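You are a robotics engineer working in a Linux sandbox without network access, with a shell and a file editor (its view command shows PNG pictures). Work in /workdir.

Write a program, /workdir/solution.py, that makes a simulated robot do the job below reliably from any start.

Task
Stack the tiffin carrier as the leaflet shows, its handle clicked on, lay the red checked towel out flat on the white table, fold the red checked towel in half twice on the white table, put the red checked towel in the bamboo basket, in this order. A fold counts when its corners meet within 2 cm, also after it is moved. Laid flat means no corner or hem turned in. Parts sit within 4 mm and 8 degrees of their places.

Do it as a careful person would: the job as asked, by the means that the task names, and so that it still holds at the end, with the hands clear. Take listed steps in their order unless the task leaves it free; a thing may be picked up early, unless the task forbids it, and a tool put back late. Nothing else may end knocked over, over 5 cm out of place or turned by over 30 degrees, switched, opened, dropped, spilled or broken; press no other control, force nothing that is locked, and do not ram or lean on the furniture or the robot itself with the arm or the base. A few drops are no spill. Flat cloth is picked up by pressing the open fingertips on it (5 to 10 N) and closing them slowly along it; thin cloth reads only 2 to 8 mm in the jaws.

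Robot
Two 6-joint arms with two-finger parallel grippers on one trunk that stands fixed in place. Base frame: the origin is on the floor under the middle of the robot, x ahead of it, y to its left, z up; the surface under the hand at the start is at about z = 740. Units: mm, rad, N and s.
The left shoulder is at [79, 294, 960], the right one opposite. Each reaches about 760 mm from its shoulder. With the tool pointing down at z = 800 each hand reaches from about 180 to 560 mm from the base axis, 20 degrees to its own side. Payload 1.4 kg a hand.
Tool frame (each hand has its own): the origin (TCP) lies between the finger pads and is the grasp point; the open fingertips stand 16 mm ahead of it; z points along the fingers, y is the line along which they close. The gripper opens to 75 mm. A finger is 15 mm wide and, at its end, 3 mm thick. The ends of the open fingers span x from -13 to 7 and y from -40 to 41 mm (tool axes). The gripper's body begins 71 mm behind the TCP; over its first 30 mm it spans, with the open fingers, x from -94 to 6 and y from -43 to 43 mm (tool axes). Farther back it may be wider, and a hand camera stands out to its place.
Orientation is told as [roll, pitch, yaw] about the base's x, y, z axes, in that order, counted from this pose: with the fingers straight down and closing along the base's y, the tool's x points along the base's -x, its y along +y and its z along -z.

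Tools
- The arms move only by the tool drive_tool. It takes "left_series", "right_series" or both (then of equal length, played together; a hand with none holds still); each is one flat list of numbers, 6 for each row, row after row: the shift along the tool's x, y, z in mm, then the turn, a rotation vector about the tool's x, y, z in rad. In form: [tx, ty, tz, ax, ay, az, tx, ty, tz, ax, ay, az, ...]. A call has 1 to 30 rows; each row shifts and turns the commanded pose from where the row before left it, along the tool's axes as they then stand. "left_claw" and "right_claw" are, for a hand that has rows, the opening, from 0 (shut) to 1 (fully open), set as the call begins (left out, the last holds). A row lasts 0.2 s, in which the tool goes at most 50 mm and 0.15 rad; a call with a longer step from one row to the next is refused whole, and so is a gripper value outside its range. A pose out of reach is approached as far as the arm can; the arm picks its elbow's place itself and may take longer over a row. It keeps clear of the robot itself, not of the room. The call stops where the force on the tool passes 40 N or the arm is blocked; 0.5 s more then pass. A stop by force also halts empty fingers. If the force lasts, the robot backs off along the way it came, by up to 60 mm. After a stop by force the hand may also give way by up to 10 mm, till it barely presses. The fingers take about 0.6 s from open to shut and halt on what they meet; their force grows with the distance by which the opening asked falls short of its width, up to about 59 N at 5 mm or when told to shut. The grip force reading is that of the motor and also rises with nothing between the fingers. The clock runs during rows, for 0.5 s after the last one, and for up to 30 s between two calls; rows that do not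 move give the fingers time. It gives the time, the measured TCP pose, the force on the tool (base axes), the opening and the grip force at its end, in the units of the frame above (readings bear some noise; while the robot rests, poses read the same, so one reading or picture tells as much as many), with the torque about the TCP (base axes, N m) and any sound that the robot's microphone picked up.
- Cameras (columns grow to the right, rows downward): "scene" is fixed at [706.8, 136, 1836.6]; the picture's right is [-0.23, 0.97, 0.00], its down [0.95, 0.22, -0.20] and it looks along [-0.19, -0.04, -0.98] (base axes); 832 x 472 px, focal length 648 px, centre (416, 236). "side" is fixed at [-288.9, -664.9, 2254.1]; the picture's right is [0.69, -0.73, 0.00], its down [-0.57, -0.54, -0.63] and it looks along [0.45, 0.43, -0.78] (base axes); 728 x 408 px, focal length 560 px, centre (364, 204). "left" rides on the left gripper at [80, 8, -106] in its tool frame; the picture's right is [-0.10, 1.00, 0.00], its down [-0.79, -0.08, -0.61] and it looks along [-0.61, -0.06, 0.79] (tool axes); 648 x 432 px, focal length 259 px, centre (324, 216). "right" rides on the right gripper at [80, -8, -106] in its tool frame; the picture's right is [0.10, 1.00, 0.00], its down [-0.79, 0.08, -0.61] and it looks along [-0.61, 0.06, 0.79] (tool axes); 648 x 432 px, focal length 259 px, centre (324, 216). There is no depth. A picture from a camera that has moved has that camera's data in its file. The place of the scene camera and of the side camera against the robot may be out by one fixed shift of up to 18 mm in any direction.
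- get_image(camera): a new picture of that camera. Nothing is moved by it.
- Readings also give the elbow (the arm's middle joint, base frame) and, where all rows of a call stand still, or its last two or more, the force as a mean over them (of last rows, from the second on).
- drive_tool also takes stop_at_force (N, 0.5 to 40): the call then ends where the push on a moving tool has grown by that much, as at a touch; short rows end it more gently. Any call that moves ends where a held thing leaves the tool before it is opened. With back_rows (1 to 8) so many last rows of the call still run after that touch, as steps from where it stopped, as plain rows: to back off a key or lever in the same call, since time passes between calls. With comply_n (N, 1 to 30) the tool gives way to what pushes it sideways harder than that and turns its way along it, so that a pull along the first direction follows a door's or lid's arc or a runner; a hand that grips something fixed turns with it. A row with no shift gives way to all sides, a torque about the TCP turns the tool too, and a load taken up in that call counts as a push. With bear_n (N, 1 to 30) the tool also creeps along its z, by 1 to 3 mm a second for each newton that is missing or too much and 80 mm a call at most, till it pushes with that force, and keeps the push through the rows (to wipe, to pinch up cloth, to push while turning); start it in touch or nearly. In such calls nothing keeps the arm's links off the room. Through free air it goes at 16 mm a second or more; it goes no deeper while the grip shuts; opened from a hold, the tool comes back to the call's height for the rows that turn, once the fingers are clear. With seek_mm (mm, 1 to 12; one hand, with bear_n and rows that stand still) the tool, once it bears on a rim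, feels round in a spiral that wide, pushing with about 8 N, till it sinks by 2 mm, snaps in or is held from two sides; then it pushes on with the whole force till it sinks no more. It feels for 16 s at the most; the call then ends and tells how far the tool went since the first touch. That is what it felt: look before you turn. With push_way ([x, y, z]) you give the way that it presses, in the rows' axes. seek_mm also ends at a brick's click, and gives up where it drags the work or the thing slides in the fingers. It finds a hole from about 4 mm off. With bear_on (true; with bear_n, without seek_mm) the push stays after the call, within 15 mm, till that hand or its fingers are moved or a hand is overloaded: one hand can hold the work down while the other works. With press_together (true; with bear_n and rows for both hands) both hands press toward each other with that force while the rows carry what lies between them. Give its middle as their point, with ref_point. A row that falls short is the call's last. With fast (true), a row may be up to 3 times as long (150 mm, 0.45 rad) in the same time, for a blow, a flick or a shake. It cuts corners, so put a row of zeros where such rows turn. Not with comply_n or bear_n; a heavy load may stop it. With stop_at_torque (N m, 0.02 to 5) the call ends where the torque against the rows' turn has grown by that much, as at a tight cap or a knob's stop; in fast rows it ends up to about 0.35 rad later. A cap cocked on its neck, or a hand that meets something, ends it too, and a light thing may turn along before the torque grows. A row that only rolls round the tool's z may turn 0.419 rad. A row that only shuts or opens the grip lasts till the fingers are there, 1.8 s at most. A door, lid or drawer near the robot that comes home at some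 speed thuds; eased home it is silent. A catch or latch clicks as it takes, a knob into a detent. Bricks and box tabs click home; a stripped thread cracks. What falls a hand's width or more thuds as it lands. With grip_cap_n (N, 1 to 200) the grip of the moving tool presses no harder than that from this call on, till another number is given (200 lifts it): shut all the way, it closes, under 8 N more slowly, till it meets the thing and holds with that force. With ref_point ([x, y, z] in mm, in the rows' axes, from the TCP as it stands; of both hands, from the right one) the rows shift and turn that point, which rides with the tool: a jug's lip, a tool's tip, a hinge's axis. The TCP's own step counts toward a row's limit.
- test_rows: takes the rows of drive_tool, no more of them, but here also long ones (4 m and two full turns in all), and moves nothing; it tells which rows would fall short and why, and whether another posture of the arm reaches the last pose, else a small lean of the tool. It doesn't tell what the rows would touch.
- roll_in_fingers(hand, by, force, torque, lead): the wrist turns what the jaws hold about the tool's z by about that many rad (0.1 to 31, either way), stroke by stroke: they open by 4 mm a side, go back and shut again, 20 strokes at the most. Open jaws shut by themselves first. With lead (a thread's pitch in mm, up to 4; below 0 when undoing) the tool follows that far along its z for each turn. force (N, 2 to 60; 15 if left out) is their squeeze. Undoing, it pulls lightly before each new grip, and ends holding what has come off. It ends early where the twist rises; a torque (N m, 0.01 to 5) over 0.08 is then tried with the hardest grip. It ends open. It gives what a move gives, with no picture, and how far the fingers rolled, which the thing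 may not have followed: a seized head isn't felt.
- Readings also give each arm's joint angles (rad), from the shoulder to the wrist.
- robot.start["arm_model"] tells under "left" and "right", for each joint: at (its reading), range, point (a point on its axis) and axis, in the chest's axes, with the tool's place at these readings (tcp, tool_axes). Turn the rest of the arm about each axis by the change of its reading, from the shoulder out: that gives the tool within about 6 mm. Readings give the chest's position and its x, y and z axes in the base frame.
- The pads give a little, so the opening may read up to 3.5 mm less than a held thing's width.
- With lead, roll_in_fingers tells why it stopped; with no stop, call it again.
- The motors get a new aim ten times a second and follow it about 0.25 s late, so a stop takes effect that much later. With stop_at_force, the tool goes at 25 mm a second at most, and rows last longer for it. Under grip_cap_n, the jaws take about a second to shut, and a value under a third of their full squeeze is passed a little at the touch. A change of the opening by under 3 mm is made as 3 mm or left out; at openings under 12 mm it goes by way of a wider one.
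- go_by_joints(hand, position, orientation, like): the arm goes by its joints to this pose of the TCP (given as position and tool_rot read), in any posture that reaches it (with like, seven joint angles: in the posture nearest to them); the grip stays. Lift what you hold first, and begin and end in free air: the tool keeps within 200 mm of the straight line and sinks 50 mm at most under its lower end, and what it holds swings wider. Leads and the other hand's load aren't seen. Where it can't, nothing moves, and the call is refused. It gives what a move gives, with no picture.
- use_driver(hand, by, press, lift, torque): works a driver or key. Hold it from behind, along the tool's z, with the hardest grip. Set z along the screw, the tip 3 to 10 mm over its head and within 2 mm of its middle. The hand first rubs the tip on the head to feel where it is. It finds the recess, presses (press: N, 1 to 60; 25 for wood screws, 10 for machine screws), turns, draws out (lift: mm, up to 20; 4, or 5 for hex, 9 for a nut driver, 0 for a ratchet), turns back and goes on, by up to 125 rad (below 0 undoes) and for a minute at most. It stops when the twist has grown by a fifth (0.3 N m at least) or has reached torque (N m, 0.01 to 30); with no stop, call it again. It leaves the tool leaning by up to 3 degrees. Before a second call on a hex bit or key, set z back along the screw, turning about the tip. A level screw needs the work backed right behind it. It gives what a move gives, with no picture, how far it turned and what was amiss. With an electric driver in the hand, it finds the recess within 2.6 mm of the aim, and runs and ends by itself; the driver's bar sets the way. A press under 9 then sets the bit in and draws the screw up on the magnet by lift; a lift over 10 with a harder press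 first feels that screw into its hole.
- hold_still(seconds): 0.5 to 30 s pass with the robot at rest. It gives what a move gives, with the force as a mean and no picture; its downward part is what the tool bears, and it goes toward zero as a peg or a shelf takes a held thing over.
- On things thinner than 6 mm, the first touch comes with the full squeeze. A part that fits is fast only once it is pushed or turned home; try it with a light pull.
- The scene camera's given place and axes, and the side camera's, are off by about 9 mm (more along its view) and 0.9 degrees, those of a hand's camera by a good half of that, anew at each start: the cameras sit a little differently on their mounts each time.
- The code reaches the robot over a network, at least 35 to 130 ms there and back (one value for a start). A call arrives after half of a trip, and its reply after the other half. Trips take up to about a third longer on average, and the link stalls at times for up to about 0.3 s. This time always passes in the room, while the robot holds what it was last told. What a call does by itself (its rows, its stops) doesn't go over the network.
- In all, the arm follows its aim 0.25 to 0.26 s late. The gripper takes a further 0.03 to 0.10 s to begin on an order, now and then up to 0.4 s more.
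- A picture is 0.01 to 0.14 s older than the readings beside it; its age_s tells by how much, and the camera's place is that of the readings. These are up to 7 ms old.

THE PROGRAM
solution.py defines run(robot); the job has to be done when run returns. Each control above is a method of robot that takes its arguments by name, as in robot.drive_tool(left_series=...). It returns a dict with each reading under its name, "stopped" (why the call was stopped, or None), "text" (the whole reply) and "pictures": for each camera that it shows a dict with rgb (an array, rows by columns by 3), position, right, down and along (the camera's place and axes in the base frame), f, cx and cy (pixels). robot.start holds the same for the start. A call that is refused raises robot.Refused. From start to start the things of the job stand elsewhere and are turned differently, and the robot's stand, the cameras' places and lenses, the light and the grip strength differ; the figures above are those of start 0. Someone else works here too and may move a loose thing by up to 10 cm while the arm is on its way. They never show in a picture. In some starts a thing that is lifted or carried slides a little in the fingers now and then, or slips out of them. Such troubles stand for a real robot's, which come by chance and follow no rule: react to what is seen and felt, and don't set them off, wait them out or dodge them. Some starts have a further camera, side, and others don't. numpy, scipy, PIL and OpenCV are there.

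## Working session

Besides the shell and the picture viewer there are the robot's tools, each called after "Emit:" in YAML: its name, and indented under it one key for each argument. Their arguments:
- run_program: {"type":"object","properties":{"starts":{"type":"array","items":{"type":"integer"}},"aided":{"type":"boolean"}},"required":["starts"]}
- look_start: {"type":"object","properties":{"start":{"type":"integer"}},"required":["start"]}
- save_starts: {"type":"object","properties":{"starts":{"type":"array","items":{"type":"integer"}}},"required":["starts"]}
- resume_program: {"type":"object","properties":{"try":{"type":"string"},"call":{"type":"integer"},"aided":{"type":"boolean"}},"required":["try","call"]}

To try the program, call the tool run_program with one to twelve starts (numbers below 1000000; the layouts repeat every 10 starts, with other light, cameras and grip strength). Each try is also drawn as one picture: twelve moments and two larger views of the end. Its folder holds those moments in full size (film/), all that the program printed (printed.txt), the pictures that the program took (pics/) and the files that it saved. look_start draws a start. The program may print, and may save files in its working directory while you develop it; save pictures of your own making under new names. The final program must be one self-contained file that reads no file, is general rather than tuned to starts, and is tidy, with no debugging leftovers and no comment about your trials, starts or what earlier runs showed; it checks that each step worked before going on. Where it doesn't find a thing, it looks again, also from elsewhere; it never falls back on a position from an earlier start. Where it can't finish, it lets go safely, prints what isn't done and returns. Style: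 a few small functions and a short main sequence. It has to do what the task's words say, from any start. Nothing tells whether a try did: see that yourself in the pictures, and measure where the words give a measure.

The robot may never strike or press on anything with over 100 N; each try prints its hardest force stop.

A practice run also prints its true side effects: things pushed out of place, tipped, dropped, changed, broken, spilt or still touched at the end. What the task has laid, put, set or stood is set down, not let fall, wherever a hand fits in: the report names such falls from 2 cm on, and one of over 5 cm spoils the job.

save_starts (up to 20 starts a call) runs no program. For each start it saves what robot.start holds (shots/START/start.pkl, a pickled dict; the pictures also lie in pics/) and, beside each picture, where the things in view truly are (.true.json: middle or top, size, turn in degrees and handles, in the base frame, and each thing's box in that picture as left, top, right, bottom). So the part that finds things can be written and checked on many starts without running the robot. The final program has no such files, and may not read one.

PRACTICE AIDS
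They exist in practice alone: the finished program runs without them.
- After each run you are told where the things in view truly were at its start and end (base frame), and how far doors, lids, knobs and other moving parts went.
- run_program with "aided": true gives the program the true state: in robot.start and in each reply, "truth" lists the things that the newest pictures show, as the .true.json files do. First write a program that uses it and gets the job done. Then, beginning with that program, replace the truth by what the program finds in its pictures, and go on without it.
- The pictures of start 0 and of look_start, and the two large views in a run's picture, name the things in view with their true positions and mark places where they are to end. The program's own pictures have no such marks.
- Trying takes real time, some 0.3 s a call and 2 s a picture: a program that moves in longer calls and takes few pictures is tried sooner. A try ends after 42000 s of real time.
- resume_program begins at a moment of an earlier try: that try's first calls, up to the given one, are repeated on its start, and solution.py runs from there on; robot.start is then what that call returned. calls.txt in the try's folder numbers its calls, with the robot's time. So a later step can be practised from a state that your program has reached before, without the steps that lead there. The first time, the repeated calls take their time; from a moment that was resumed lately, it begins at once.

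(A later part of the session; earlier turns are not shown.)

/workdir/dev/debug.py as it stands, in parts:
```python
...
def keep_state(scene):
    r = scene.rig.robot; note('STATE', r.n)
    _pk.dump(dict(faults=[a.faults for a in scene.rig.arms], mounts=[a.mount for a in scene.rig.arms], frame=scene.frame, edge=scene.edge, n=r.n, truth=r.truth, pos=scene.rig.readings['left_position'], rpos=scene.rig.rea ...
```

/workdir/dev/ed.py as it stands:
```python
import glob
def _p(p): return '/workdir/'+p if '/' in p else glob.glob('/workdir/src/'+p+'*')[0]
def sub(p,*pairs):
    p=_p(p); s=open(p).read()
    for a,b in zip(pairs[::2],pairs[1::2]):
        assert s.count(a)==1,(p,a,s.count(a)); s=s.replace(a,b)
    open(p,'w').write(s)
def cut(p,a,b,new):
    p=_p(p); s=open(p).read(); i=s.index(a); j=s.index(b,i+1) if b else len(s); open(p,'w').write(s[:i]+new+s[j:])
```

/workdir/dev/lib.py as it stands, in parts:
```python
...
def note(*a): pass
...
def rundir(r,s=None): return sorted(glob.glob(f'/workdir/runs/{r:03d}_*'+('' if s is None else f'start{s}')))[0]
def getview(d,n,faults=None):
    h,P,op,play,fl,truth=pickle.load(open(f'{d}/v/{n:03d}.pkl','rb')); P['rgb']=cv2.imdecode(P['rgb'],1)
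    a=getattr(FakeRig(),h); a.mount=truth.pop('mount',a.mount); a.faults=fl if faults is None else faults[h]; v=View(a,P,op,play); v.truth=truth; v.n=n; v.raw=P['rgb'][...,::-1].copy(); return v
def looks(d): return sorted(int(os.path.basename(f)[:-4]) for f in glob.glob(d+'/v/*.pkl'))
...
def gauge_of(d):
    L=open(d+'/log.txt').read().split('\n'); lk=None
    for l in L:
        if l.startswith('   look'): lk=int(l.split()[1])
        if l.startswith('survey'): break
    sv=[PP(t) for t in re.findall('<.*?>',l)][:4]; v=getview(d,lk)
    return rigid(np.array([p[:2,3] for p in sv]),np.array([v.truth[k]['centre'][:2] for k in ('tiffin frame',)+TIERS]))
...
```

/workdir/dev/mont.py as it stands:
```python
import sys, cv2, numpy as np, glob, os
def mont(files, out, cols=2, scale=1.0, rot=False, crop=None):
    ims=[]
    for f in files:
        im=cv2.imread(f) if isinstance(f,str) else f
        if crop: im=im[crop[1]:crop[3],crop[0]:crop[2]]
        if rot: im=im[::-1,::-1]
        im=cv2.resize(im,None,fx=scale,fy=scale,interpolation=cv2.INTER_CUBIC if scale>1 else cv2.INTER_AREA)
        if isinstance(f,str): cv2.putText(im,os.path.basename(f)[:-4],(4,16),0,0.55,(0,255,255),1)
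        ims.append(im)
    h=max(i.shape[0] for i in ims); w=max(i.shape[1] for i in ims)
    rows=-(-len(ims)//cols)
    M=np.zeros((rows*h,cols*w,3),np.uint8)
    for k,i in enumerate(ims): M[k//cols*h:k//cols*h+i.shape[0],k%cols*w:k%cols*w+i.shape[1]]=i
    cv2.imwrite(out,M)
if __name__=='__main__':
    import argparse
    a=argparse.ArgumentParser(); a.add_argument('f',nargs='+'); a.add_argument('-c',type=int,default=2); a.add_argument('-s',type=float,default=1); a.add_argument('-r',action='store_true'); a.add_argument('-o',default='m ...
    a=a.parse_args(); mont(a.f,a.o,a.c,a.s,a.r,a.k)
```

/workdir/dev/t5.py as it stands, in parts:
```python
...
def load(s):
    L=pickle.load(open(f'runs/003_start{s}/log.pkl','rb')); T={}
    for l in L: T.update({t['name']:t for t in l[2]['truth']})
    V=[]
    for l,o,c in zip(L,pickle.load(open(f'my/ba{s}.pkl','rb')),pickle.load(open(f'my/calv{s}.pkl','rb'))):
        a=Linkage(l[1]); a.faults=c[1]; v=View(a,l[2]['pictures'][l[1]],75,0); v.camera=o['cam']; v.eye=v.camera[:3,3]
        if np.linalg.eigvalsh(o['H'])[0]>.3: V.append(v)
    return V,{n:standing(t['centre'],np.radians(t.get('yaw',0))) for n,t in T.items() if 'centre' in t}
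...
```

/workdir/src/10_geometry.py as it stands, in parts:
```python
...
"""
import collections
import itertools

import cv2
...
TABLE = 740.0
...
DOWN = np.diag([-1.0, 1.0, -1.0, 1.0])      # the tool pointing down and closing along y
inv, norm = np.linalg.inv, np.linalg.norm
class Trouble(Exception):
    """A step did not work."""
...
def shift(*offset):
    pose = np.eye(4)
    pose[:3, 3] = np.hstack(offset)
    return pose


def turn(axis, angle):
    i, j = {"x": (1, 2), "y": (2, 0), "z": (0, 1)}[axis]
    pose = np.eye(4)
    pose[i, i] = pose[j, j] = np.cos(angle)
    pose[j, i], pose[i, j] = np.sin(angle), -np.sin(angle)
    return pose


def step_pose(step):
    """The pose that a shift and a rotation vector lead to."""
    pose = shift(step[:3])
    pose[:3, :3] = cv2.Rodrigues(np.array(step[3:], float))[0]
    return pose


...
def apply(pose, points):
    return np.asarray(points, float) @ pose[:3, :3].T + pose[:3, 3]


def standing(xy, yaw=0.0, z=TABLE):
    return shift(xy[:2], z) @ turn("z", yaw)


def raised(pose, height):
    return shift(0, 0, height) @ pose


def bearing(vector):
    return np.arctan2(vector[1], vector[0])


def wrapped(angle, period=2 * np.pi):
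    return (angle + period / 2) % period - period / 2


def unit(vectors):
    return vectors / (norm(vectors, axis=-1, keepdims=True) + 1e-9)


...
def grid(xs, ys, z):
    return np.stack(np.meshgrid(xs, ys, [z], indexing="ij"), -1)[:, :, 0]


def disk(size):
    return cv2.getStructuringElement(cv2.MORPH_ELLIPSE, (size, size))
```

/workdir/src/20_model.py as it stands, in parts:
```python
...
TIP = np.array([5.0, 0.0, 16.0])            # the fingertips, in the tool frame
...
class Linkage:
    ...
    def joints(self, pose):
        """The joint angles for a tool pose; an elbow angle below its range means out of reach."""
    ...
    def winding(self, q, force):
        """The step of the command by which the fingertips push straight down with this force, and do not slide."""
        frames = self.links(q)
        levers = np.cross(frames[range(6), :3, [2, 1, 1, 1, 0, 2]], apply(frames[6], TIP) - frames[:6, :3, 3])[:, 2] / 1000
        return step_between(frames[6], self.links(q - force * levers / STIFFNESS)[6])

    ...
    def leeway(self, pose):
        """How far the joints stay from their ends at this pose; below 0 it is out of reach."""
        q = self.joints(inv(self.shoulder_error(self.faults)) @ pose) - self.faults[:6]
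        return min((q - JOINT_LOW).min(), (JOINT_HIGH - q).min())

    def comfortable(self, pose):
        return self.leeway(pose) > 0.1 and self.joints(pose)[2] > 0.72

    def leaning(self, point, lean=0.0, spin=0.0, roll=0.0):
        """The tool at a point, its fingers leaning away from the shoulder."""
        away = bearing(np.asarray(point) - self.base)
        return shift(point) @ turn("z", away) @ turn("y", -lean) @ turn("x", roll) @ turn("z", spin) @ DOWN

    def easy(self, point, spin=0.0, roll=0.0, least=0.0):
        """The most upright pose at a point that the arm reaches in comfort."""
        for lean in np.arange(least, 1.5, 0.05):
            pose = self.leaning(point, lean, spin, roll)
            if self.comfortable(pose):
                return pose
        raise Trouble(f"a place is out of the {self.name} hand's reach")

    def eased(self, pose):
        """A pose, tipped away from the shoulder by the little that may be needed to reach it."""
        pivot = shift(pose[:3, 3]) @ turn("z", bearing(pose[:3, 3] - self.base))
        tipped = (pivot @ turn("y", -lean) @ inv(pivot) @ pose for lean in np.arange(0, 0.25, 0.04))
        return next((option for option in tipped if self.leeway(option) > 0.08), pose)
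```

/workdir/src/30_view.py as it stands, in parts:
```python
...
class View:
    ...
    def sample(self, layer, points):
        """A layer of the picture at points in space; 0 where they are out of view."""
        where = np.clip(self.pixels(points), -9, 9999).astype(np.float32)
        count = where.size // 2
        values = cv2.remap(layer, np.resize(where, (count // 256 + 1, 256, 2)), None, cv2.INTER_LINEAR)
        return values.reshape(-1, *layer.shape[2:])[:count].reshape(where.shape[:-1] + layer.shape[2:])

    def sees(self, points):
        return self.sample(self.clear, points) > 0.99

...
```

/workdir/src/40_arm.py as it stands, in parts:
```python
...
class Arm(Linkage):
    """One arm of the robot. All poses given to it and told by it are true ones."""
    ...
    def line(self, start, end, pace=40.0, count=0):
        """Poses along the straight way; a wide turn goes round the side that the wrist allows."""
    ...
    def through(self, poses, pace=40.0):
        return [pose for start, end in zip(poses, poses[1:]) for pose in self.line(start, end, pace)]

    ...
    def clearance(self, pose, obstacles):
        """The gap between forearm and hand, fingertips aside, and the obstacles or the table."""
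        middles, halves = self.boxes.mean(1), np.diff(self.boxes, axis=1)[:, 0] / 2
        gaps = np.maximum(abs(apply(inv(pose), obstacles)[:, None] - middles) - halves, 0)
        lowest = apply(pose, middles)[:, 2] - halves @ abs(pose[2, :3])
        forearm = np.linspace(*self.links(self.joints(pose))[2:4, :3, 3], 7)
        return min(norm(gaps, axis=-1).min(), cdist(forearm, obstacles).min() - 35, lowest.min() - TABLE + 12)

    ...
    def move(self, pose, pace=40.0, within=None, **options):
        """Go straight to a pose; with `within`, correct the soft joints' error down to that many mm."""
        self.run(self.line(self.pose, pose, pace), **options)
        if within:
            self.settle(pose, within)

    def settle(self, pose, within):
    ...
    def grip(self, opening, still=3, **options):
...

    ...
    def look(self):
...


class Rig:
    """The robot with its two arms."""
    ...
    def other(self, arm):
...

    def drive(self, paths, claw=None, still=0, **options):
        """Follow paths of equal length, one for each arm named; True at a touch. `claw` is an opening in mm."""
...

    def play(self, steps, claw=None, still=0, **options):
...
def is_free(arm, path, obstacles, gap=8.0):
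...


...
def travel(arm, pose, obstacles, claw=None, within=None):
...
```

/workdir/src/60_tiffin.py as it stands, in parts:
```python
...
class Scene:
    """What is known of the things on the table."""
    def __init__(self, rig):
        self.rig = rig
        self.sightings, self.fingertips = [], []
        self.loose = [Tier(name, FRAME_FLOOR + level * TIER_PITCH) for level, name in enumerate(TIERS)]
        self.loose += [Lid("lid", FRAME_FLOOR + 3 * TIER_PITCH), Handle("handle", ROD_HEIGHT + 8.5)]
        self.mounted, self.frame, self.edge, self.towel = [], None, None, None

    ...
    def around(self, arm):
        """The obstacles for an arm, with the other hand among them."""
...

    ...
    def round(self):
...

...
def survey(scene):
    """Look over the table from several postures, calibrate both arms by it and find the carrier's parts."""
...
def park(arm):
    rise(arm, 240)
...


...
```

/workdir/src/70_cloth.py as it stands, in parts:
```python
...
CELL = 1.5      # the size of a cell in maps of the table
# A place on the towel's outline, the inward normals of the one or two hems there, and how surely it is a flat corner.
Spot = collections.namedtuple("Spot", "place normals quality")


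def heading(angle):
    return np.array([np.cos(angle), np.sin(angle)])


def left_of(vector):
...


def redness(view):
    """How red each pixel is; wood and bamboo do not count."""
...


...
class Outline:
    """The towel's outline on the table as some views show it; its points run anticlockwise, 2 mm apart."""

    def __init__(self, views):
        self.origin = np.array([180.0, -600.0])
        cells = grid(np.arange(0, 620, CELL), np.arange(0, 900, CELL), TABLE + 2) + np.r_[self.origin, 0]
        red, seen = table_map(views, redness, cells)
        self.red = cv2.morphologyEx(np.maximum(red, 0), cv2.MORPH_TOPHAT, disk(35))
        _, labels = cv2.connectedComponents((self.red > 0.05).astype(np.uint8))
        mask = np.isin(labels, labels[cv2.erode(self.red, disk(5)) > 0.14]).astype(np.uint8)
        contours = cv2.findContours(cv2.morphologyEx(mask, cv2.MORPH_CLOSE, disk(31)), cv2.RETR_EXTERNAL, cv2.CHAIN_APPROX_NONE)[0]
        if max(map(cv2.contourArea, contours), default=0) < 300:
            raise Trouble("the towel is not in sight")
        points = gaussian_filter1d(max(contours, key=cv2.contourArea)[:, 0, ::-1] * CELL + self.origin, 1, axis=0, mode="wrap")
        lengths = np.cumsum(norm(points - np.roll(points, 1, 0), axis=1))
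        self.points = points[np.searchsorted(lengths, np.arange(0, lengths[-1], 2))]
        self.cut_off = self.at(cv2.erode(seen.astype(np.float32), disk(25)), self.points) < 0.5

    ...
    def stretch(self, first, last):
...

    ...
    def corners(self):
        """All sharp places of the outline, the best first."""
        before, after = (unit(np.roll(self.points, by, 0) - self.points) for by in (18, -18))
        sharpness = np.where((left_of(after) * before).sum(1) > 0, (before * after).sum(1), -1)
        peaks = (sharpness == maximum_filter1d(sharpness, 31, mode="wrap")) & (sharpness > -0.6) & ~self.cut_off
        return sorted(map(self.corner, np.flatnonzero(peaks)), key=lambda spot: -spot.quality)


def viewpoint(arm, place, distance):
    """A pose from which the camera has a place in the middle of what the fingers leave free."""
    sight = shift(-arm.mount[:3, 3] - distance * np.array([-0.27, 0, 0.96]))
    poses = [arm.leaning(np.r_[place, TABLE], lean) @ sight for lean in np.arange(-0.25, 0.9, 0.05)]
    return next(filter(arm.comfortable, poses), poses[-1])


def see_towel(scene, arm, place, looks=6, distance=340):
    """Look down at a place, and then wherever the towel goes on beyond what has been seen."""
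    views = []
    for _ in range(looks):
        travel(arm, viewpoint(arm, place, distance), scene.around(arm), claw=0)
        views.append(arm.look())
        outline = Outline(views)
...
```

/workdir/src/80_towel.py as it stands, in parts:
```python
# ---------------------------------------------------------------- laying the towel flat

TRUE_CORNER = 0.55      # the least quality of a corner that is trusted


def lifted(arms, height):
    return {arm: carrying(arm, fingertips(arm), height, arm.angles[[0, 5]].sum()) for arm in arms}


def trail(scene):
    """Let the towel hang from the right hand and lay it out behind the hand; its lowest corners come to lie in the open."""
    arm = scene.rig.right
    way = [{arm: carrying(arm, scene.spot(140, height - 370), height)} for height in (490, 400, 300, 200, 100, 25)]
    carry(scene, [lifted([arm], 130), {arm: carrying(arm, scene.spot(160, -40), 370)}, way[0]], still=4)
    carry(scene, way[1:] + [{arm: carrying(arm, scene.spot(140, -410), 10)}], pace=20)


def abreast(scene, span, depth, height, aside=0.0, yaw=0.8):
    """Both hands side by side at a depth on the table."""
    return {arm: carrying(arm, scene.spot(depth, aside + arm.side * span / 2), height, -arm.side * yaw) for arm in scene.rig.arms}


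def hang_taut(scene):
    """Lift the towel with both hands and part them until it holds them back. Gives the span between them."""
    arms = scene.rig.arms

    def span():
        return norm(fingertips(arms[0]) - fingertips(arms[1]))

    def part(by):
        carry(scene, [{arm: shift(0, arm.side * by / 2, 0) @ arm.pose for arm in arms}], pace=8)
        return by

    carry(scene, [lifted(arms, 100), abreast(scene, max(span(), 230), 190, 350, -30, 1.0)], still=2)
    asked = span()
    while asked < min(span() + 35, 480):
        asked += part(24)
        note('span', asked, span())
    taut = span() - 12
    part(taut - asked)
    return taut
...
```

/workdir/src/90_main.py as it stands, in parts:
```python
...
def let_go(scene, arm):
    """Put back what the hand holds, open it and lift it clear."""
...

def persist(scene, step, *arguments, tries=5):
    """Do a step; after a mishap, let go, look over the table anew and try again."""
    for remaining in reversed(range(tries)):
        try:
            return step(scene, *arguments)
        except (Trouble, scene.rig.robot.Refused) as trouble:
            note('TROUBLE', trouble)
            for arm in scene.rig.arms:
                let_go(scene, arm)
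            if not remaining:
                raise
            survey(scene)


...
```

View /workdir/my/a.png

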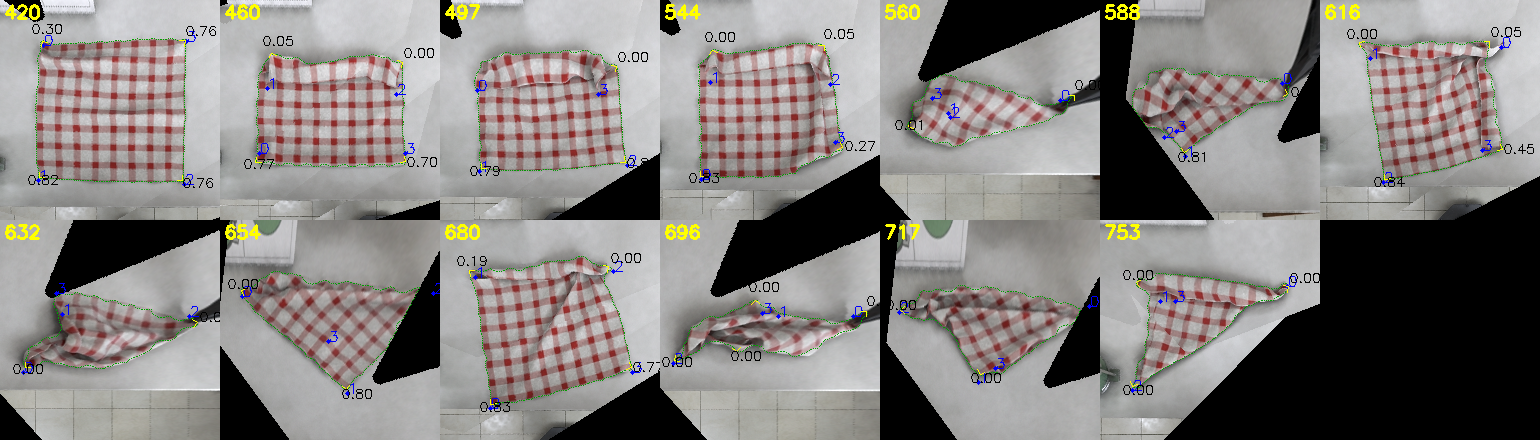

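```bash
cd /workdir/dev; cp -r ../src ../my/src_1030; python3 - <<'E'
from ed import *
sub('70_cloth',
'''        self.origin = np.array([180.0, -600.0])
        cells = grid(np.arange(0, 620, CELL), np.arange(0, 900, CELL), TABLE + 2) + np.r_[self.origin, 0]
''','''        self.origin = np.array([180.0, np.clip(views[0].eye[1], -100, 300) - 500])
        cells = grid(np.arange(0, 620, CELL), np.arange(0, 1000, CELL), TABLE + height) + np.r_[self.origin, 0]
''',
'def __init__(self, views):','def __init__(self, views, height=2.0):',
'default=0) < 300:','default=0) < 1000:',
'''        return sorted(map(self.corner, np.flatnonzero(peaks)), key=lambda spot: -spot.quality)
''','''        return sorted(map(self.corner, np.flatnonzero(peaks)), key=lambda spot: -spot.quality)

    def index(self, place):
        return norm(self.points - place, axis=1).argmin()

    def box(self):
        """The rectangle that the outline runs along."""
        ways = bearing((np.roll(self.points, -8, 0) - np.roll(self.points, 8, 0)).T)
        yaw = np.angle(np.exp(4j * ways).sum()) / 4
        axes = np.array([heading(yaw), left_of(heading(yaw))])
        local, sides = self.points @ axes.T, np.round((ways - yaw) / (np.pi / 2)) % 4
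        low, high = np.array([[np.median(local[sides == side, axis]) for axis, side in enumerate(pair)] for pair in ((3, 0), (1, 2))])
        middle, sizes = (low + high) / 2, high - low
        corners = [self.corner((local @ way).argmax()) for way in ((-1, 1), (-1, -1), (1, 1), (1, -1))]
        return Box(middle @ axes, axes, sizes, abs((abs(local - middle) - sizes / 2).max(1)).max(), corners)
''',
'''Spot = collections.namedtuple("Spot", "place normals quality")
''','''Spot = collections.namedtuple("Spot", "place normals quality")

# A rectangle with its axes (ahead, to the left), how far the outline strays from it, and the outline's
# corners: near left, near right, far left, far right.
Box = collections.namedtuple("Box", "middle axes sizes stray corners")
''')
cut('70_cloth','def viewpoint',None,'''def look_at(scene, arm, place, distance=340):
    """A view from above that has a place in the middle of what the fingers leave free."""
    sight = shift(-arm.mount[:3, 3] - distance * np.array([-0.27, 0, 0.96]))
    poses = [arm.leaning(np.r_[place, TABLE], lean) @ sight for lean in np.arange(-0.25, 0.9, 0.05)]
    travel(arm, next(filter(arm.comfortable, poses), poses[-1]), scene.around(arm), claw=0)
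    return arm.look()


def see_towel(scene, arm, place, looks=6, distance=340, height=2.0):
    """Look down at a place, and then wherever the towel goes on beyond what has been seen."""
    views = []
    for _ in range(looks):
        views.append(look_at(scene, arm, place, distance))
        outline = Outline(views, height)
        unseen = outline.points[outline.cut_off]
        if not len(unseen):
            break
        place = unseen[norm(unseen - unseen.mean(0), axis=1).argmin()]
    note('towel' if distance > 300 else 'close', ','.join(str(view.n) for view in views), *[(spot.place, spot.quality) for spot in outline.corners()])
    return outline


# ---------------------------------------------------------------- handling cloth

WIDE_PINCH, SMALL_PINCH = 46.0, 29.0


def fingertips(arm):
    return apply(arm.pose, TIP)[:2]


def touching(place, height, yaw, lean):
    """The pose with both fingertips at a height over the table, closing across the direction `yaw`."""
    return standing(place, yaw, TABLE + height) @ turn("y", -lean) @ DOWN @ shift(-TIP)


def pinching(scene, arm, spot, width=WIDE_PINCH, ridge=None):
    """The best pose with both open fingertips on the cloth at a spot, or None. The camera faces the other hand."""
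    away, obstacles = bearing(spot.place - arm.base[:2]), scene.obstacles()
    wanted = wrapped(bearing(left_of(spot.normals.sum(0)) if ridge is None else ridge) + arm.side, np.pi) - arm.side
    options = itertools.product(np.arange(-2.4, 2.41, 0.1), np.arange(0, 0.81, 0.08))
    for off, lean in sorted(options, key=lambda option: abs(option[0]) + option[1] / 3):
        depths = (width - 26) / 4 + width / 2 * np.maximum(abs(spot.normals @ left_of(heading(wanted + off))), 0.45)
        pose = touching(spot.place + depths @ spot.normals, 3, wanted + off, lean)
        if abs(wanted + off - away) < 2 and arm.comfortable(pose) and arm.clearance(pose, obstacles) > 16:
            return pose
    return None


def look_closer(scene, arm, spot):
    """The spot as the hand's own camera sees it from nearby."""
    outline = see_towel(scene, arm, spot.place + 15 * spot.normals.sum(0), looks=1, distance=240)
    for corner in outline.corners():
        if min(corner.quality, spot.quality) > 0.4 and norm(corner.place - spot.place) < 40:
            return corner
    place = outline.points[outline.index(spot.place - 20 * spot.normals.sum(0) * (len(spot.normals) - 1))]
    if norm(place - spot.place) > 45:
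        raise Trouble("the towel is not where it was")
    return spot._replace(place=place)


def gather(scene, arm, pose, width, force=6.0, firm_side=0):
    """Press the open fingertips on the cloth just under a pose and close them along it.

    With `firm_side`, the finger on that side of the tool stays where it is and the other one comes to it.
    """
    travel(arm, arm.eased(raised(pose, 47)), scene.around(arm), claw=width)
    arm.move(raised(pose, 11), pace=20, within=4)
    arm.move(pose, pace=5, within=2)
    step = arm.winding(arm.angles, force / 4)
    arm.rig.play({arm: [step] * 4})
    arm.look()  # DEBUG
    scene.holding.append(arm)
    for opening in np.linspace(width, 0, 5 if firm_side else 2)[1:]:
        arm.rig.play({arm: [np.array([0, firm_side * width / 8, 0, 0, 0, 0])]}, opening)
    arm.rig.play({arm: [-step] * 4})
    note('gather', arm.name, pose, width, arm.opening, arm.look().n)


def pinch(scene, arm, spot, width=WIDE_PINCH, ridge=None):
    """Take hold of the towel at a spot of its outline."""
    for wider in (0, 5, 11, 18):
        spot = look_closer(scene, arm, spot)
        pose = pinching(scene, arm, spot, width + wider, ridge)
        if pose is None:
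            raise Trouble(f"the towel is out of the {arm.name} hand's reach")
        gather(scene, arm, pose, width + wider)
        if arm.opening > 0.6:
            return
        let_lie(scene, [arm])
    raise Trouble("the fingers do not catch the towel")


def carrying(arm, place, height, yaw=0.0):
    """A pose with the fingertips at a height over a place."""
    return arm.easy(np.r_[place, TABLE + height], np.clip(yaw - bearing(place - arm.base[:2]), -1.8, 1.8)) @ shift(-TIP)


def lifted(scene, height):
    return {arm: carrying(arm, fingertips(arm), height, arm.angles[[0, 5]].sum()) for arm in scene.holding}


def abreast(scene, span, yaw, depth, height):
    """Both hands side by side at a depth on the table."""
    middle = min(0, 170 - span / 2 - 35 * yaw)
    return {arm: carrying(arm, scene.spot(depth, middle + arm.side * span / 2), height, -arm.side * yaw) for arm in scene.rig.arms}


def carry(scene, stations, pace=25.0, still=0):
    """Lead the hands that hold the towel, in step, through stations that each give a pose for every hand."""
    paths = {arm: [arm.pose] for arm in stations[0]}
    for station in stations:
        count = max(len(arm.line(paths[arm][-1], pose, pace)) for arm, pose in station.items())
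        for arm, pose in station.items():
            paths[arm] += map(arm.eased, arm.line(paths[arm][-1], pose, pace, count))
    for arm, path in paths.items():
        if not is_free(arm, path[1:], scene.obstacles(), 2):
            raise Trouble(f"the {arm.name} hand finds no free way")
    scene.rig.drive({arm: path[1:] for arm, path in paths.items()}, still=still)
    if min(arm.opening for arm in paths) < 0.4:
        raise Trouble("the towel has slipped out")


def lay_over_edge(scene, station, hang, depth, height):
    """Lower the hanging towel before the table's near edge and draw it onto the table; the edge combs it straight.

    `station` gives the hands' poses for a depth on the table and a height.
    """
    before = -30 - hang / 12
    carry(scene, [station(before, hang)], still=2)
    way = (before, hang / 2), (0.2 * depth, 0.3 * hang), (depth - 55, height + 14), (depth, height)
    carry(scene, [station(*place) for place in way], pace=12 + hang / 40)


def let_lie(scene, arms, smooth=0.0):
    """Open the hands and lift them off the cloth; first they go on by `smooth`, to lay over what they held."""
    scene.rig.drive({arm: [] for arm in arms}, 20, 1)
    scene.holding = [arm for arm in scene.holding if arm not in arms]
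    paths = {}
    for arm in arms:
        onward = unit(arm.pose[:2, 1]) * np.sign(arm.pose[0, 1])
        end = arm.eased(shift(smooth * onward, 0) @ arm.pose)
        paths[arm] = arm.line(arm.pose, end, count=4) * bool(smooth) + arm.line(end, arm.eased(raised(end, 60)), count=4)
    scene.rig.drive(paths)


def stroke(scene, arm, start, end):
    """Pass the shut fingers just above the cloth, so that what stands up is laid over."""
    park(scene.rig.other(arm))
    way = [carrying(arm, place, 7, -0.6 * arm.side) for place in np.linspace(start, end, 8)]
    way = list(itertools.takewhile(lambda pose: arm.clearance(pose, scene.around(arm)) > 13, way))
    if way:
        travel(arm, arm.eased(raised(way[0], 45)), scene.around(arm), claw=0)
        arm.move(way[0], pace=12, within=2.5)
        arm.run(arm.through([*way, arm.eased(raised(way[-1], 45))], 15))


''')
sub('60_tiffin','self.mounted, self.frame, self.edge, self.towel = [], None, None, None','''self.mounted, self.frame, self.edge = [], None, None
        self.towel, self.holding = None, []         # the towel's box as last seen, and the arms that hold it''')
sub('10_geometry','import collections\n','import collections\nimport functools\n')
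open('/workdir/src/80_towel.py','w').write('''# ---------------------------------------------------------------- laying the towel flat

TRUE_CORNER = 0.5       # the least quality of a corner that is trusted


def find_towel(scene):
    """Search the free part of the table with the right hand's camera."""
    park(scene.rig.left)
    for depth, aside in ((170, -60), (170, -300), (330, -150), (20, -150), (300, 120)):
        try:
            return see_towel(scene, scene.rig.right, scene.spot(depth, aside))
        except Trouble:
            continue
    raise Trouble("the towel is not in sight")


def trail(scene):
    """Let the towel hang from the right hand and lay it out behind the hand; its lowest corners come to lie in the open."""
    arm = scene.rig.right

    def station(depth, height):
        return {arm: carrying(arm, scene.spot(depth, 100 - 1.25 * max(depth, 0)), height, 0.7)}

    carry(scene, [lifted(scene, 130), station(130, 370)])
    lay_over_edge(scene, station, 480, 335, 8)


def spread(scene):
    """Lift the towel with both hands, part them until it holds them back, and lay it on the table."""
    left, right = arms = scene.rig.arms

    def span():
        return norm(fingertips(left) - fingertips(right))

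    def part(by):
        carry(scene, [{arm: shift(0, arm.side * by / 2, 0) @ arm.pose for arm in arms}], pace=8)
        return by

    carry(scene, [lifted(scene, 100), abreast(scene, max(span(), 230), 1.0, 150, 350)], still=2)
    asked = span()
    while asked < min(span() + 35, 480):
        asked += part(24)
    taut = span() - 12
    note('span', taut)
    part(taut - asked)
    lay_over_edge(scene, functools.partial(abreast, scene, taut, 0.8), 350, np.clip(taut + 50, 315, 335), 6)


def within_reach(scene, arm, spots):
    spot = next((spot for spot in spots if pinching(scene, arm, spot) is not None), None)
    if spot is None:
        raise Trouble(f"the {arm.name} hand finds no place to take the towel")
    return spot


def hem_spots(outline, index):
    """Places on the two hems that leave a corner, as far from it as they lie straight; the farthest first."""
    for steps in (55, 45, 35, 28):
        for first, last, at in ((index, index + steps + 14, index + steps), (index - steps - 14, index, index - steps)):
            leg = outline.stretch(first, last)
            normal = left_of(unit(leg[-1] - leg[0]))
            if np.ptp(leg @ normal) < 9 or steps == 28:
                yield Spot(outline.stretch(at, at + 1)[0], normal[None], 0.0)


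def take_next_corner(scene):
    """With a corner in the right hand and the towel trailed out, take a neighbouring corner in the left.

    If none shows, the towel is hung between the held corner and a far hem; a neighbouring corner then hangs lowest.
    """
    left, right = scene.rig.arms
    outline = see_towel(scene, left, scene.spot(120, -30), looks=1)
    distances = norm(outline.points - fingertips(right), axis=1)
    spots = [spot for spot in outline.corners() if spot.quality > TRUE_CORNER and pinching(scene, left, spot) is not None
             and 0.5 < norm(spot.place - fingertips(right)) / distances.max() < 0.8]
    if not spots:
        pinch(scene, left, within_reach(scene, left, hem_spots(outline, distances.argmax())))
        spread(scene)
        let_lie(scene, [left])
        spots = sorted(see_towel(scene, left, scene.spot(100, -40), looks=1).corners(), key=lambda spot: spot.place[0])[:1]
    pinch(scene, left, within_reach(scene, left, spots))


def hem_ends(scene, outline):
    """The best two ends of a long straight hem that the hands can take, the left one first; None if there are none."""
    pairs = []
    for start, end in itertools.permutations(outline.corners(), 2):
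        first, last = outline.index(start.place), outline.index(end.place)
        hem, way = outline.stretch(first, first + (last - first) % len(outline.points) + 1), end.place - start.place
        if max(start.quality, end.quality) > TRUE_CORNER and 225 < norm(way) < 380 and abs((hem - start.place) @ left_of(unit(way))).max() < 28:
            pairs.append((start.quality + end.quality - 0.3 * unit(way)[1], (start, end) if way[1] < 0 else (end, start)))
    return next((pair for _, pair in sorted(pairs, key=lambda item: -item[0])
                 if all(pinching(scene, arm, spot) is not None for arm, spot in zip(scene.rig.arms, pair))), None)


def take_hem(scene, ends):
    """Take both ends of a hem. The first hand yields a little, so that there is cloth for the second to gather."""
    left, right = scene.rig.arms
    widths = [SMALL_PINCH if spot.quality > TRUE_CORNER else WIDE_PINCH for spot in ends]
    pinch(scene, right, ends[1], widths[1])
    carry(scene, [{right: right.eased(shift(25 * unit(ends[0].place - ends[1].place), 20) @ right.pose)}], pace=12)
    pinch(scene, left, ends[0], widths[0])


def open_out(scene, outline):
    """One move toward a flat towel: spread it by two neighbouring corners, or else bring a corner into the open."""
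    right, ends = scene.rig.right, hem_ends(scene, outline)
    if ends:
        take_hem(scene, ends)
    else:
        spot = within_reach(scene, right, outline.corners())
        pinch(scene, right, spot)
        trail(scene)
        if spot.quality < TRUE_CORNER:
            return let_lie(scene, [right])
        take_next_corner(scene)
    spread(scene)
    return let_lie(scene, scene.rig.arms, 38)


def is_square(box, within):
    note('box', box.middle, box.sizes, box.stray, [spot.quality for spot in box.corners])
    return box.sizes.min() > 240 and np.ptp(box.sizes) < within and box.stray < within


def lay_flat(scene):
    """Work on the towel until it lies flat before the robot, with all four corners in the open."""
    for _ in range(10):
        outline = find_towel(scene)
        keep_state(scene)  # DEBUG
        box = outline.box()
        if is_square(box, 30) and min(spot.quality for spot in box.corners[2:]) < TRUE_CORNER < min(spot.quality for spot in box.corners[:2]):
            for arm, spot in zip(scene.rig.arms, box.corners[2:]):
                if spot.quality < TRUE_CORNER:
                    stroke(scene, arm, *box.middle + np.outer([0.62, 1.02], box.sizes * [0.5, 0.5 * arm.side] @ box.axes))
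            outline = find_towel(scene)
        scene.towel = outline.box()
        if is_square(scene.towel, 18) and min(spot.quality for spot in scene.towel.corners) > TRUE_CORNER:
            return
        open_out(scene, outline)
    raise Trouble("the towel does not lie flat")


# ---------------------------------------------------------------- folding the towel

def check_fold(scene, arm, place, sizes, height):
    """Look whether the folded towel is a clean rectangle of the sizes that it has when its corners meet."""
    box = see_towel(scene, arm, place, height=height).box()
    note('FOLD', box.middle, box.sizes, sizes, box.stray, [spot.quality for spot in box.corners])
    scene.towel = box
    keep_state(scene)  # DEBUG
    if (box.sizes - sizes).max() > 25 or (sizes - box.sizes).max() > 30 or box.stray > 30:
        raise Trouble("the towel's corners do not meet")


def fold_once(scene):
    """Lift the towel by the middles of its side hems, so that it hangs in half, and lay it down."""
    left, right = scene.rig.arms
    flat = scene.towel
    for arm, corners in ((right, flat.corners[1::2]), (left, flat.corners[::2])):
        near, far = (look_closer(scene, arm, spot).place for spot in corners)
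        inward = -arm.side * left_of(unit(far - near))
        pinch(scene, arm, Spot((near + far) / 2, inward[None], 0.0), 44, inward)
    station = functools.partial(abreast, scene, norm(fingertips(left) - fingertips(right)), 1.3)
    carry(scene, [lifted(scene, 60), station(170, flat.sizes[0] / 2 + 23)])
    lay_over_edge(scene, station, flat.sizes[0] / 2 + 23, flat.sizes[0] / 2 + 13, 8)
    let_lie(scene, scene.rig.arms)
    park(left)
    check_fold(scene, right, scene.spot(115, -20), flat.sizes / [2, 1], 4)


def raise_ridge(scene, arm, strip):
    """Raise a ridge across the middle of the strip, and hold it at its own middle.

    Only next to the crease does the lower layer come up too; from there the fingers work their way along the ridge.
    """
    def at(ahead, height):
        return touching(strip.middle + ahead * strip.axes[0], height, bearing(strip.axes[0]), 0.25)

    places = np.linspace(strip.sizes[0] / 2 - 20, 3, 4)
    gather(scene, arm, at(places[0], 5), 72, 6.8)
    for here, there in zip(places, places[1:]):
        arm.move(at(here, 30), pace=10)
        arm.grip(16, 1)
        arm.run(arm.through([arm.pose, at(here, 14), at(there, 10)], 10))
        arm.settle(at(there, 10), 3)
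        arm.grip(0, 1)
        note('walk', arm.opening, arm.look().n)
    if arm.opening < 2.8:
        raise Trouble("the fingers have not caught both layers of the towel")


def fold_again(scene):
    """Lift the strip by a ridge across its middle, so that it hangs in half, and lay it down."""
    left, right = scene.rig.arms
    strip = scene.towel
    hang = strip.sizes[1] / 2 + 13
    raise_ridge(scene, right, strip)
    carry(scene, [lifted(scene, 90), lifted(scene, hang)], still=1)
    lay_over_edge(scene, lambda depth, height: {right: carrying(right, scene.spot(depth, 20), height, np.pi / 2)}, hang, hang - 5, 12)
    let_lie(scene, [right])
    park(right)
    check_fold(scene, left, scene.spot(110, 20), strip.sizes / [1, 2], 8)


# ---------------------------------------------------------------- the basket

BASKET_SIZE, BASKET_HEIGHT = 225.0, 35.0


def basket_in(view):
    """The basket's pose, or None: a square of tan with the bare table around it."""
    points = grid(np.arange(100, 860, 2.0), np.arange(150, 900, 2.0), TABLE + BASKET_HEIGHT)
    red, green, blue = np.moveaxis(np.log(view.sample(view.rgb, points) + 0.05), -1, 0)
    towel = cv2.dilate((view.sample(redness(view), points) > 0.25).astype(np.uint8), disk(25))
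    tan = np.where((green - blue > 0.16) & (red > green), 1, -1) * view.sees(points) * (towel == 0)
    x, y = 2.0 * np.mgrid[-90:91, -90:91]
    found = []
    for yaw in np.arange(-np.pi / 4, np.pi / 4, 0.02):
        beyond = np.maximum(abs(x * np.cos(yaw) + y * np.sin(yaw)), abs(y * np.cos(yaw) - x * np.sin(yaw))) - BASKET_SIZE / 2
        border = -np.sign(beyond) * (abs(beyond) < 12)
        _, score, _, (column, row) = cv2.minMaxLoc(cv2.filter2D(tan.astype(np.float32), -1, border / abs(border).sum()))
        found.append((score, standing(points[row, column], yaw)))
    score, pose = max(found, key=lambda item: item[0])
    note('basket', score, pose)
    return pose if score > 0.3 else None


def find_basket(scene):
    for place in ((450, 550), (330, 650), (600, 450)):
        basket = basket_in(look_at(scene, scene.rig.left, np.array(place), 420))
        if basket is not None:
            return basket
    raise Trouble("the basket is not in sight")


def take_by_crease(scene, arm):
    packet = scene.towel
    ahead = packet.axes[0]
    pose = pinching(scene, arm, Spot(packet.middle + (packet.sizes[0] / 2 + 23) * ahead, -ahead[None], 0.0))
    if pose is None:
        raise Trouble("the folded towel is out of reach")
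    gather(scene, arm, raised(pose, 4), WIDE_PINCH, firm_side=-np.sign(pose[:2, 1] @ ahead))
    if arm.opening < 2:
        raise Trouble("the fingers have not caught the folded towel")


def put_in_basket(scene):
    """Carry the folded towel by its crease, high over the carrier, and draw it in over the basket's near wall."""
    arm, packet, basket = scene.rig.left, scene.towel, find_basket(scene)

    def station(ahead, height):
        return {arm: carrying(arm, apply(basket, [ahead, 0, 0])[:2], height, bearing(basket[:2, 0]) + np.pi / 2)}

    take_by_crease(scene, arm)
    carry(scene, [lifted(scene, 90), lifted(scene, 200)], still=1)
    carry(scene, [{arm: carrying(arm, scene.spot(90, 110), 400, -np.pi / 2)},
                  {arm: carrying(arm, apply(basket, [-90, 0, 0])[:2], 400, -0.6)}, station(-90, 400), station(-90, 280)], still=2)
    seen = basket_in(arm.look())
    if seen is None:
        raise Trouble("the basket is not where it was")
    basket = seen
    carry(scene, [station(-150, 260)], still=2)
    carry(scene, [station(*place) for place in ((-150, 150), (-80, 130), (-20, 80), (30, 40), (62, 17))], pace=15)
    let_lie(scene, [arm], 15)
    check_fold(scene, arm, basket[:2, 3], packet.sizes, 12)
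    if norm(scene.towel.middle - basket[:2, 3]) > 40:
        raise Trouble("the towel does not lie in the basket")


''')
cut('90_main','def persist',None,'''def put_towel_down(scene):
    """Lay the towel back on the table if a hand still holds it, and open the hands."""
    arms = [arm for arm in scene.holding if arm.opening > 0.4 and arm.pose[2, 3] > TABLE + 60]
    try:
        if arms:
            for height in (400 if max(fingertips(arm)[1] for arm in arms) > scene.frame[1, 3] - 100 else 250, 20):
                carry(scene, [{arm: carrying(arm, scene.spot(280 - height / 2, 90 * arm.side), height) for arm in arms}])
    except Trouble:
        pass
    if scene.holding:
        let_lie(scene, scene.holding)


def persist(scene, steps, reset, tries):
    """Do some steps in their order; after a mishap, let go and begin them again."""
    for remaining in reversed(range(tries)):
        try:
            for step in steps:
                note('STEP', step.__name__)
                step(scene)
                scene.done.add(step)
            return
        except (Trouble, scene.rig.robot.Refused) as trouble:
            note('TROUBLE', trouble, [f.name for f in _tb.extract_tb(trouble.__traceback__)][1:])
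            scene.done -= set(steps)
            put_towel_down(scene)
            for arm in scene.rig.arms:
                let_go(scene, arm)
            if not remaining:
                raise
            reset(scene)


JOB = {stack_carrier: "stacking the tiffin carrier", lay_flat: "laying the towel flat", fold_once: "the first fold",
       fold_again: "the second fold", put_in_basket: "putting the towel in the basket"}


def run(robot):
    scene = Scene(Rig(robot))
    try:
        survey(scene)
        persist(scene, [stack_carrier], survey, tries=6)
        keep_state(scene)  # DEBUG
        persist(scene, [lay_flat, fold_once, fold_again, put_in_basket], lambda scene: None, tries=3)
        for arm in scene.rig.arms:
            park(arm)
    except (Trouble, robot.Refused) as trouble:
        print(f"Stopped: {trouble}. Not done:", ", ".join(name for step, name in JOB.items() if step not in scene.done))


''')
sub('60_tiffin','''the arms that hold it''','''the arms that hold it
        self.done = set()''')
E
cat > t37.py <<'E'
from lib import *
import lib
def nt(*a): print(round(a[1],2),end=' ')
lib.note=nt
for s in (20,21,22,13,24,25,16,27,28,29):
    d=rundir(11,s); N=looks(d)
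    last=[n for n in N[13:20] if getview(d,n).arm.name=='left'][0]; F={'left':getview(d,last).arm.faults}; G=gauge_of(d)
    for n in N[5:7]:
        v=getview(d,n,F); t=time.time(); p=basket_in(v); B=v.truth['bamboo basket']
        print(None if p is None else ((G@p)[:2,3]-B['centre'][:2], round(np.degrees(wrapped(bearing((G@p)[:2,0])-np.radians(B['yaw']),np.pi/2)))),end=' | ')
    print(s,round(time.time()-t,1))
print(v.truth['towel basket'],v.truth['white table'])
E
python3 t37.py
```

```text
0.62 (array([-15.56,  -4.92]), 1) | 0.6 (array([-3.58, -2.84]), 0) | 20 0.5
0.56 (array([-7.73, -3.17]), -1) | 0.42 (array([-3.7 , -7.14]), -1) | 21 0.5
0.74 (array([-11.16,  -3.78]), 0) | 0.59 (array([-1.17, -1.75]), 0) | 22 0.5
0.61 (array([-6.37, -2.95]), 1) | 0.44 (array([-0.37, -2.93]), -1) | 13 0.5
0.62 (array([-4.38, -9.34]), 2) | 0.39 (array([-2.38, -7.34]), 1) | 24 0.5
0.54 (array([-4.47, -0.34]), -1) | 0.37 (array([  1.6, -10.3]), 0) | 25 0.4
0.45 (array([-117.9 ,   68.53]), 9) | 0.26 None | 16 0.5
0.61 (array([-3.88, -4.88]), 1) | 0.4 (array([-1.87, -6.87]), 1) | 27 0.5
0.43 (array([ -7.1 , -11.84]), 2) | 0.33 (array([ 2.89, -9.8 ]), 0) | 28 0.4
0.77 (array([-9.03, -4.1 ]), 0) | 0.6 (array([-1.03, -2.1 ]), 0) | 29 0.5
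{'name': 'towel basket', 'top': [465.0, 463.0, 744.0], 'size': [219.0, 219.0], 'yaw': -88.0} {'name': 'white table', 'top': [737.0, 240.0, 740.0], 'size': [1900.0, 814.0], 'yaw': -90.0}
```

```bash
cd /workdir/dev; cat > dry.py <<'E'
# kinematic dry run of the towel steps over all layouts
import lib
from lib import *
import traceback
class Bot:
    class Refused(Exception): pass
    def __init__(s): s.start=pickle.load(open('/workdir/shots/0/start.pkl','rb')); s.R=dict(s.start); s.t=0
    def drive_tool(s,**k):
        s.R=R=dict(s.R); R['stopped']=None; n=0
        for h in ('left','right'):
            if h+'_series' not in k: continue
            r,p,y=R[h+'_tool_rot']; P=shift(R[h+'_position'])@turn('z',y)@turn('y',p)@turn('x',r)@DOWN
            for row in np.reshape(k[h+'_series'],(-1,6)):
                assert norm(row[:3])<=50 and norm(row[3:])<=.15,row
                P=P@step_pose(row)
            n=len(k[h+'_series'])//6
            R[h+'_position']=P[:3,3]; R[h+'_tool_rot']=Rotation.from_matrix((P@DOWN)[:3,:3]).as_euler('xyz')
            if h+'_claw' in k: R[h+'_opening']=max(3,k[h+'_claw']*75)
        s.t+=.6+.2*n
        return R
class V: n=0
Arm.look=lambda s:V
lib.look_closer=lambda sc,a,s:(look_at(sc,a,s.place,240),s)[1]
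lib.keep_state=lambda s:0
def cf(scene,arm,place,sizes,height):
    look_at(scene,arm,place); scene.towel=Box(place,np.eye(2),np.array(sizes),0,[])
lib.check_fold=cf
def make(s):
    d=rundir(11,s); T=getview(d,looks(d)[10]).truth; scene=Scene(Rig(Bot()))
    scene.frame=standing(T['tiffin frame']['centre'],np.radians(T['tiffin frame']['yaw'])); scene.edge=standing((T['white table']['top'][0]-T['white table']['size'][1]/2,0))
    scene.mounted,scene.loose=scene.loose,[]
    for part in scene.mounted: part.pose=raised(scene.frame,part.seat)
    B=standing(T['bamboo basket']['centre'],wrapped(np.radians(T['bamboo basket']['yaw']),np.pi/2)); lib.basket_in=lambda v:B
    for a in scene.rig.arms: park(a)
    return scene,T
def spot(p,mid):
    a=bearing(mid-p); return Spot(p,np.array([heading(a-np.pi/4),heading(a+np.pi/4)]),.8)
def flat(scene):
    m=scene.spot(195,0); return Box(m,np.eye(2),np.array([334.,334]),0,[spot(m+167*np.array(w),m) for w in ((-1,1),(-1,-1),(1,1),(1,-1))])
def s_trail(scene): pinch(scene,scene.rig.right,spot(np.array([450.,-330]),np.array([480.,-280]))); trail(scene); pinch(scene,scene.rig.left,Spot(scene.spot(70,-80),np.array([[1.,0]]),0)); let_lie(scene,scene.rig.arms)
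def s_spread(scene):
    park(scene.rig.left); take_hem(scene,flat(scene).corners[:2]); carry(scene,[lifted(scene,100),abreast(scene,290,1,150,350)])
    for span in (410,292): lay_over_edge(scene,functools.partial(abreast,scene,span,.8),350,335,6)
    let_lie(scene,scene.rig.arms,38)
def s_f1(scene): park(scene.rig.left); scene.towel=flat(scene); fold_once(scene)
for s in (20,21,22,13,24,25,16,27,28,29):
    scene,T=make(s); out=[]
    for f in (s_trail,s_spread,s_f1,fold_again,put_in_basket):
        try: f(scene); out.append('%d'%scene.rig.robot.t)
        except Exception as e:
            out.append('%s: %s %s'%(f.__name__,e,[(x.name,x.lineno) for x in traceback.extract_tb(e.__traceback__)][1:]))
            scene.holding=[]
            for a in scene.rig.arms: park(a)
    print(s,scene.edge[0,3],scene.frame[:2,3],*out)
E
time python3 dry.py 2>&1 | cut -c1-420
```

```text
20 330.0 [387. 261.] 43 104 160 202 put_in_basket: the left hand finds no free way [('put_in_basket', 257), ('carry', 212)]
21 330.0 [420. 300.] 42 103 158 200 put_in_basket: the left hand finds no free way [('put_in_basket', 257), ('carry', 212)]
22 330.0 [428. 251.] 43 s_spread: the left hand finds no free way [('s_spread', 43), ('lay_over_edge', 224), ('carry', 212)] 153 195 put_in_basket: the left hand finds no free way [('put_in_basket', 257), ('carry', 212)]
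13 330.0 [406. 300.] 42 103 158 201 put_in_basket: the left hand finds no free way [('put_in_basket', 257), ('carry', 212)]
24 280.0 [370. 300.] 42 104 158 200 243
25 330.0 [439. 398.] 42 103 158 200 put_in_basket: the left hand finds no free way [('put_in_basket', 257), ('carry', 212)]
16 230.0 [326. 352.] 42 s_spread: a place is out of the right hand's reach [('s_spread', 43), ('lay_over_edge', 224), ('abreast', 200), ('carrying', 190), ('easy', 99)] 134 177 220
27 330.0 [398. 264.] 43 104 159 202 put_in_basket: the left hand finds no free way [('put_in_basket', 257), ('carry', 212)]
28 330.0 [420. 350.] 42 103 158 200 put_in_basket: the left hand finds no free way [('put_in_basket', 257), ('carry', 212)]
29 330.0 [420. 250.] 43 s_spread: the left hand finds no free way [('s_spread', 43), ('lay_over_edge', 224), ('carry', 212)] 152 195 put_in_basket: the left hand finds no free way [('put_in_basket', 257), ('carry', 212)]
real	0m12.322s
user	0m11.775s
sys	0m0.135s
```

```bash
cd /workdir/dev; sed -n 257p ../src/80_towel.py; cat > t38.py <<'E'
exec(open('dry.py').read().split('for s in (20')[0])
def isf(arm,path,obs,gap=8):
    for p in path:
        if gap==2 and (arm.leeway(p)<=.02 or arm.clearance(p,obs)<=gap): print(arm.name,p[:3,3],arm.joints(p),round(arm.clearance(p,obs))); break
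    return gap==2 or all(arm.leeway(pose) > 0.02 and arm.clearance(pose, obs) > gap for pose in path)
lib.is_free=isf
for s in (20,22,25,29,16):
    scene,T=make(s); print(s)
    try: s_spread(scene)
    except Exception as e: print(e)
    scene.holding=[]; park(scene.rig.right); park(scene.rig.left)
    scene.towel=Box(scene.spot(110,20),np.eye(2),np.array([167.,167]),0,[]); print('b'); put_in_basket(scene)
a=scene.rig.right
for h in (350,175,90):
  for x,y in ((170,-300),(170,-250),(170,-180),(190,-300)): print(h,x,y,a.joints(a.leaning((x,y,740+h),0,.8-bearing((x-60,y+300)))))
E
python3 t38.py
```

```text
    carry(scene, [{arm: carrying(arm, scene.spot(90, 110), 400, -np.pi / 2)},
20
b
left [ 439.69  495.9  1154.57] [ 0.41  0.69  0.24  1.84  0.09 -0.38] 240Traceback (most recent call last):
  File "/workdir/dev/t38.py", line 12, in <module>
    scene.towel=Box(scene.spot(110,20),np.eye(2),np.array([167.,167]),0,[]); print('b'); put_in_basket(scene)
                                                                                         ~~~~~~~~~~~~~^^^^^^^
  File "/workdir/src/80_towel.py", line 257, in put_in_basket
    carry(scene, [{arm: carrying(arm, scene.spot(90, 110), 400, -np.pi / 2)},
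    ~~~~~^^^^^^^^^^^^^^^^^^^^^^^^^^^^^^^^^^^^^^^^^^^^^^^^^^^^^^^^^^^^^^^^^^^^
                  {arm: carrying(arm, apply(basket, [-90, 0, 0])[:2], 400, -0.6)}, station(-90, 400), station(-90, 280)], still=2)
                  ^^^^^^^^^^^^^^^^^^^^^^^^^^^^^^^^^^^^^^^^^^^^^^^^^^^^^^^^^^^^^^^^^^^^^^^^^^^^^^^^^^^^^^^^^^^^^^^^^^^^^^^^^^^^^^^^
  File "/workdir/src/70_cloth.py", line 213, in carry
    scene.rig.drive({arm: path[1:] for arm, path in paths.items()}, still=still)
    ~~~~~~~~~~~~~~~^^^^^^^^^^^^^^^^^^^^^^^^^^^^^^^^^^^^^^^^^^^^^^^^^^^^^^^^^^^^^
  File "/workdir/src/40_arm.py", line 119, in drive
    raise Trouble("a move is out of reach")
lib.Trouble: a move is out of reach
```

```bash
cd /workdir/dev; python3 - <<'E'
from ed import *
sub('80_towel','''    carry(scene, [{arm: carrying(arm, scene.spot(90, 110), 400, -np.pi / 2)},
                  {arm: carrying(arm, apply(basket, [-90, 0, 0])[:2], 400, -0.6)}, station(-90, 400), station(-90, 280)], still=2)
''','''    turning = [{arm: carrying(arm, scene.spot(50, 110), height, yaw)} for height, yaw in ((210, -1.6), (210, -0.6), (210, 0.7), (400, 0.8))]
    carry(scene, turning + [station(-90, 400), station(-90, 280)], still=2)
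''')
E
python3 t38.py
```

```text
20
b
22
left [533.62  72.42 870.98] [-0.48  0.66  1.47  0.4   0.02 -0.33] 0
b
25
b
29
left [516.07  71.51 886.7 ] [-0.5   0.59  1.5   0.45  0.02 -0.31] 0
b
16
a place is out of the right hand's reach
b
350 170 -300 [ 0.22 -0.37  1.67  1.85 -0.    0.58]
350 170 -250 [ 0.53 -0.31  1.63  1.82 -0.    0.27]
350 170 -180 [ 0.82 -0.15  1.52  1.78 -0.   -0.02]
350 190 -300 [ 0.19 -0.3   1.63  1.82 -0.    0.61]
175 170 -300 [ 0.22 -0.49  2.45  1.18 -0.    0.58]
175 170 -250 [ 0.53 -0.41  2.41  1.14 -0.    0.27]
175 170 -180 [ 0.82 -0.22  2.28  1.08 -0.   -0.02]
175 190 -300 [ 0.19 -0.41  2.4   1.14 -0.    0.61]
90 170 -300 [ 0.22 -0.33  2.73  0.75 -0.    0.58]
90 170 -250 [ 0.53 -0.24  2.67  0.71 -0.    0.27]
90 170 -180 [ 0.82 -0.05  2.52  0.68 -0.   -0.02]
90 190 -300 [ 0.19 -0.24  2.67  0.71 -0.    0.61]
```

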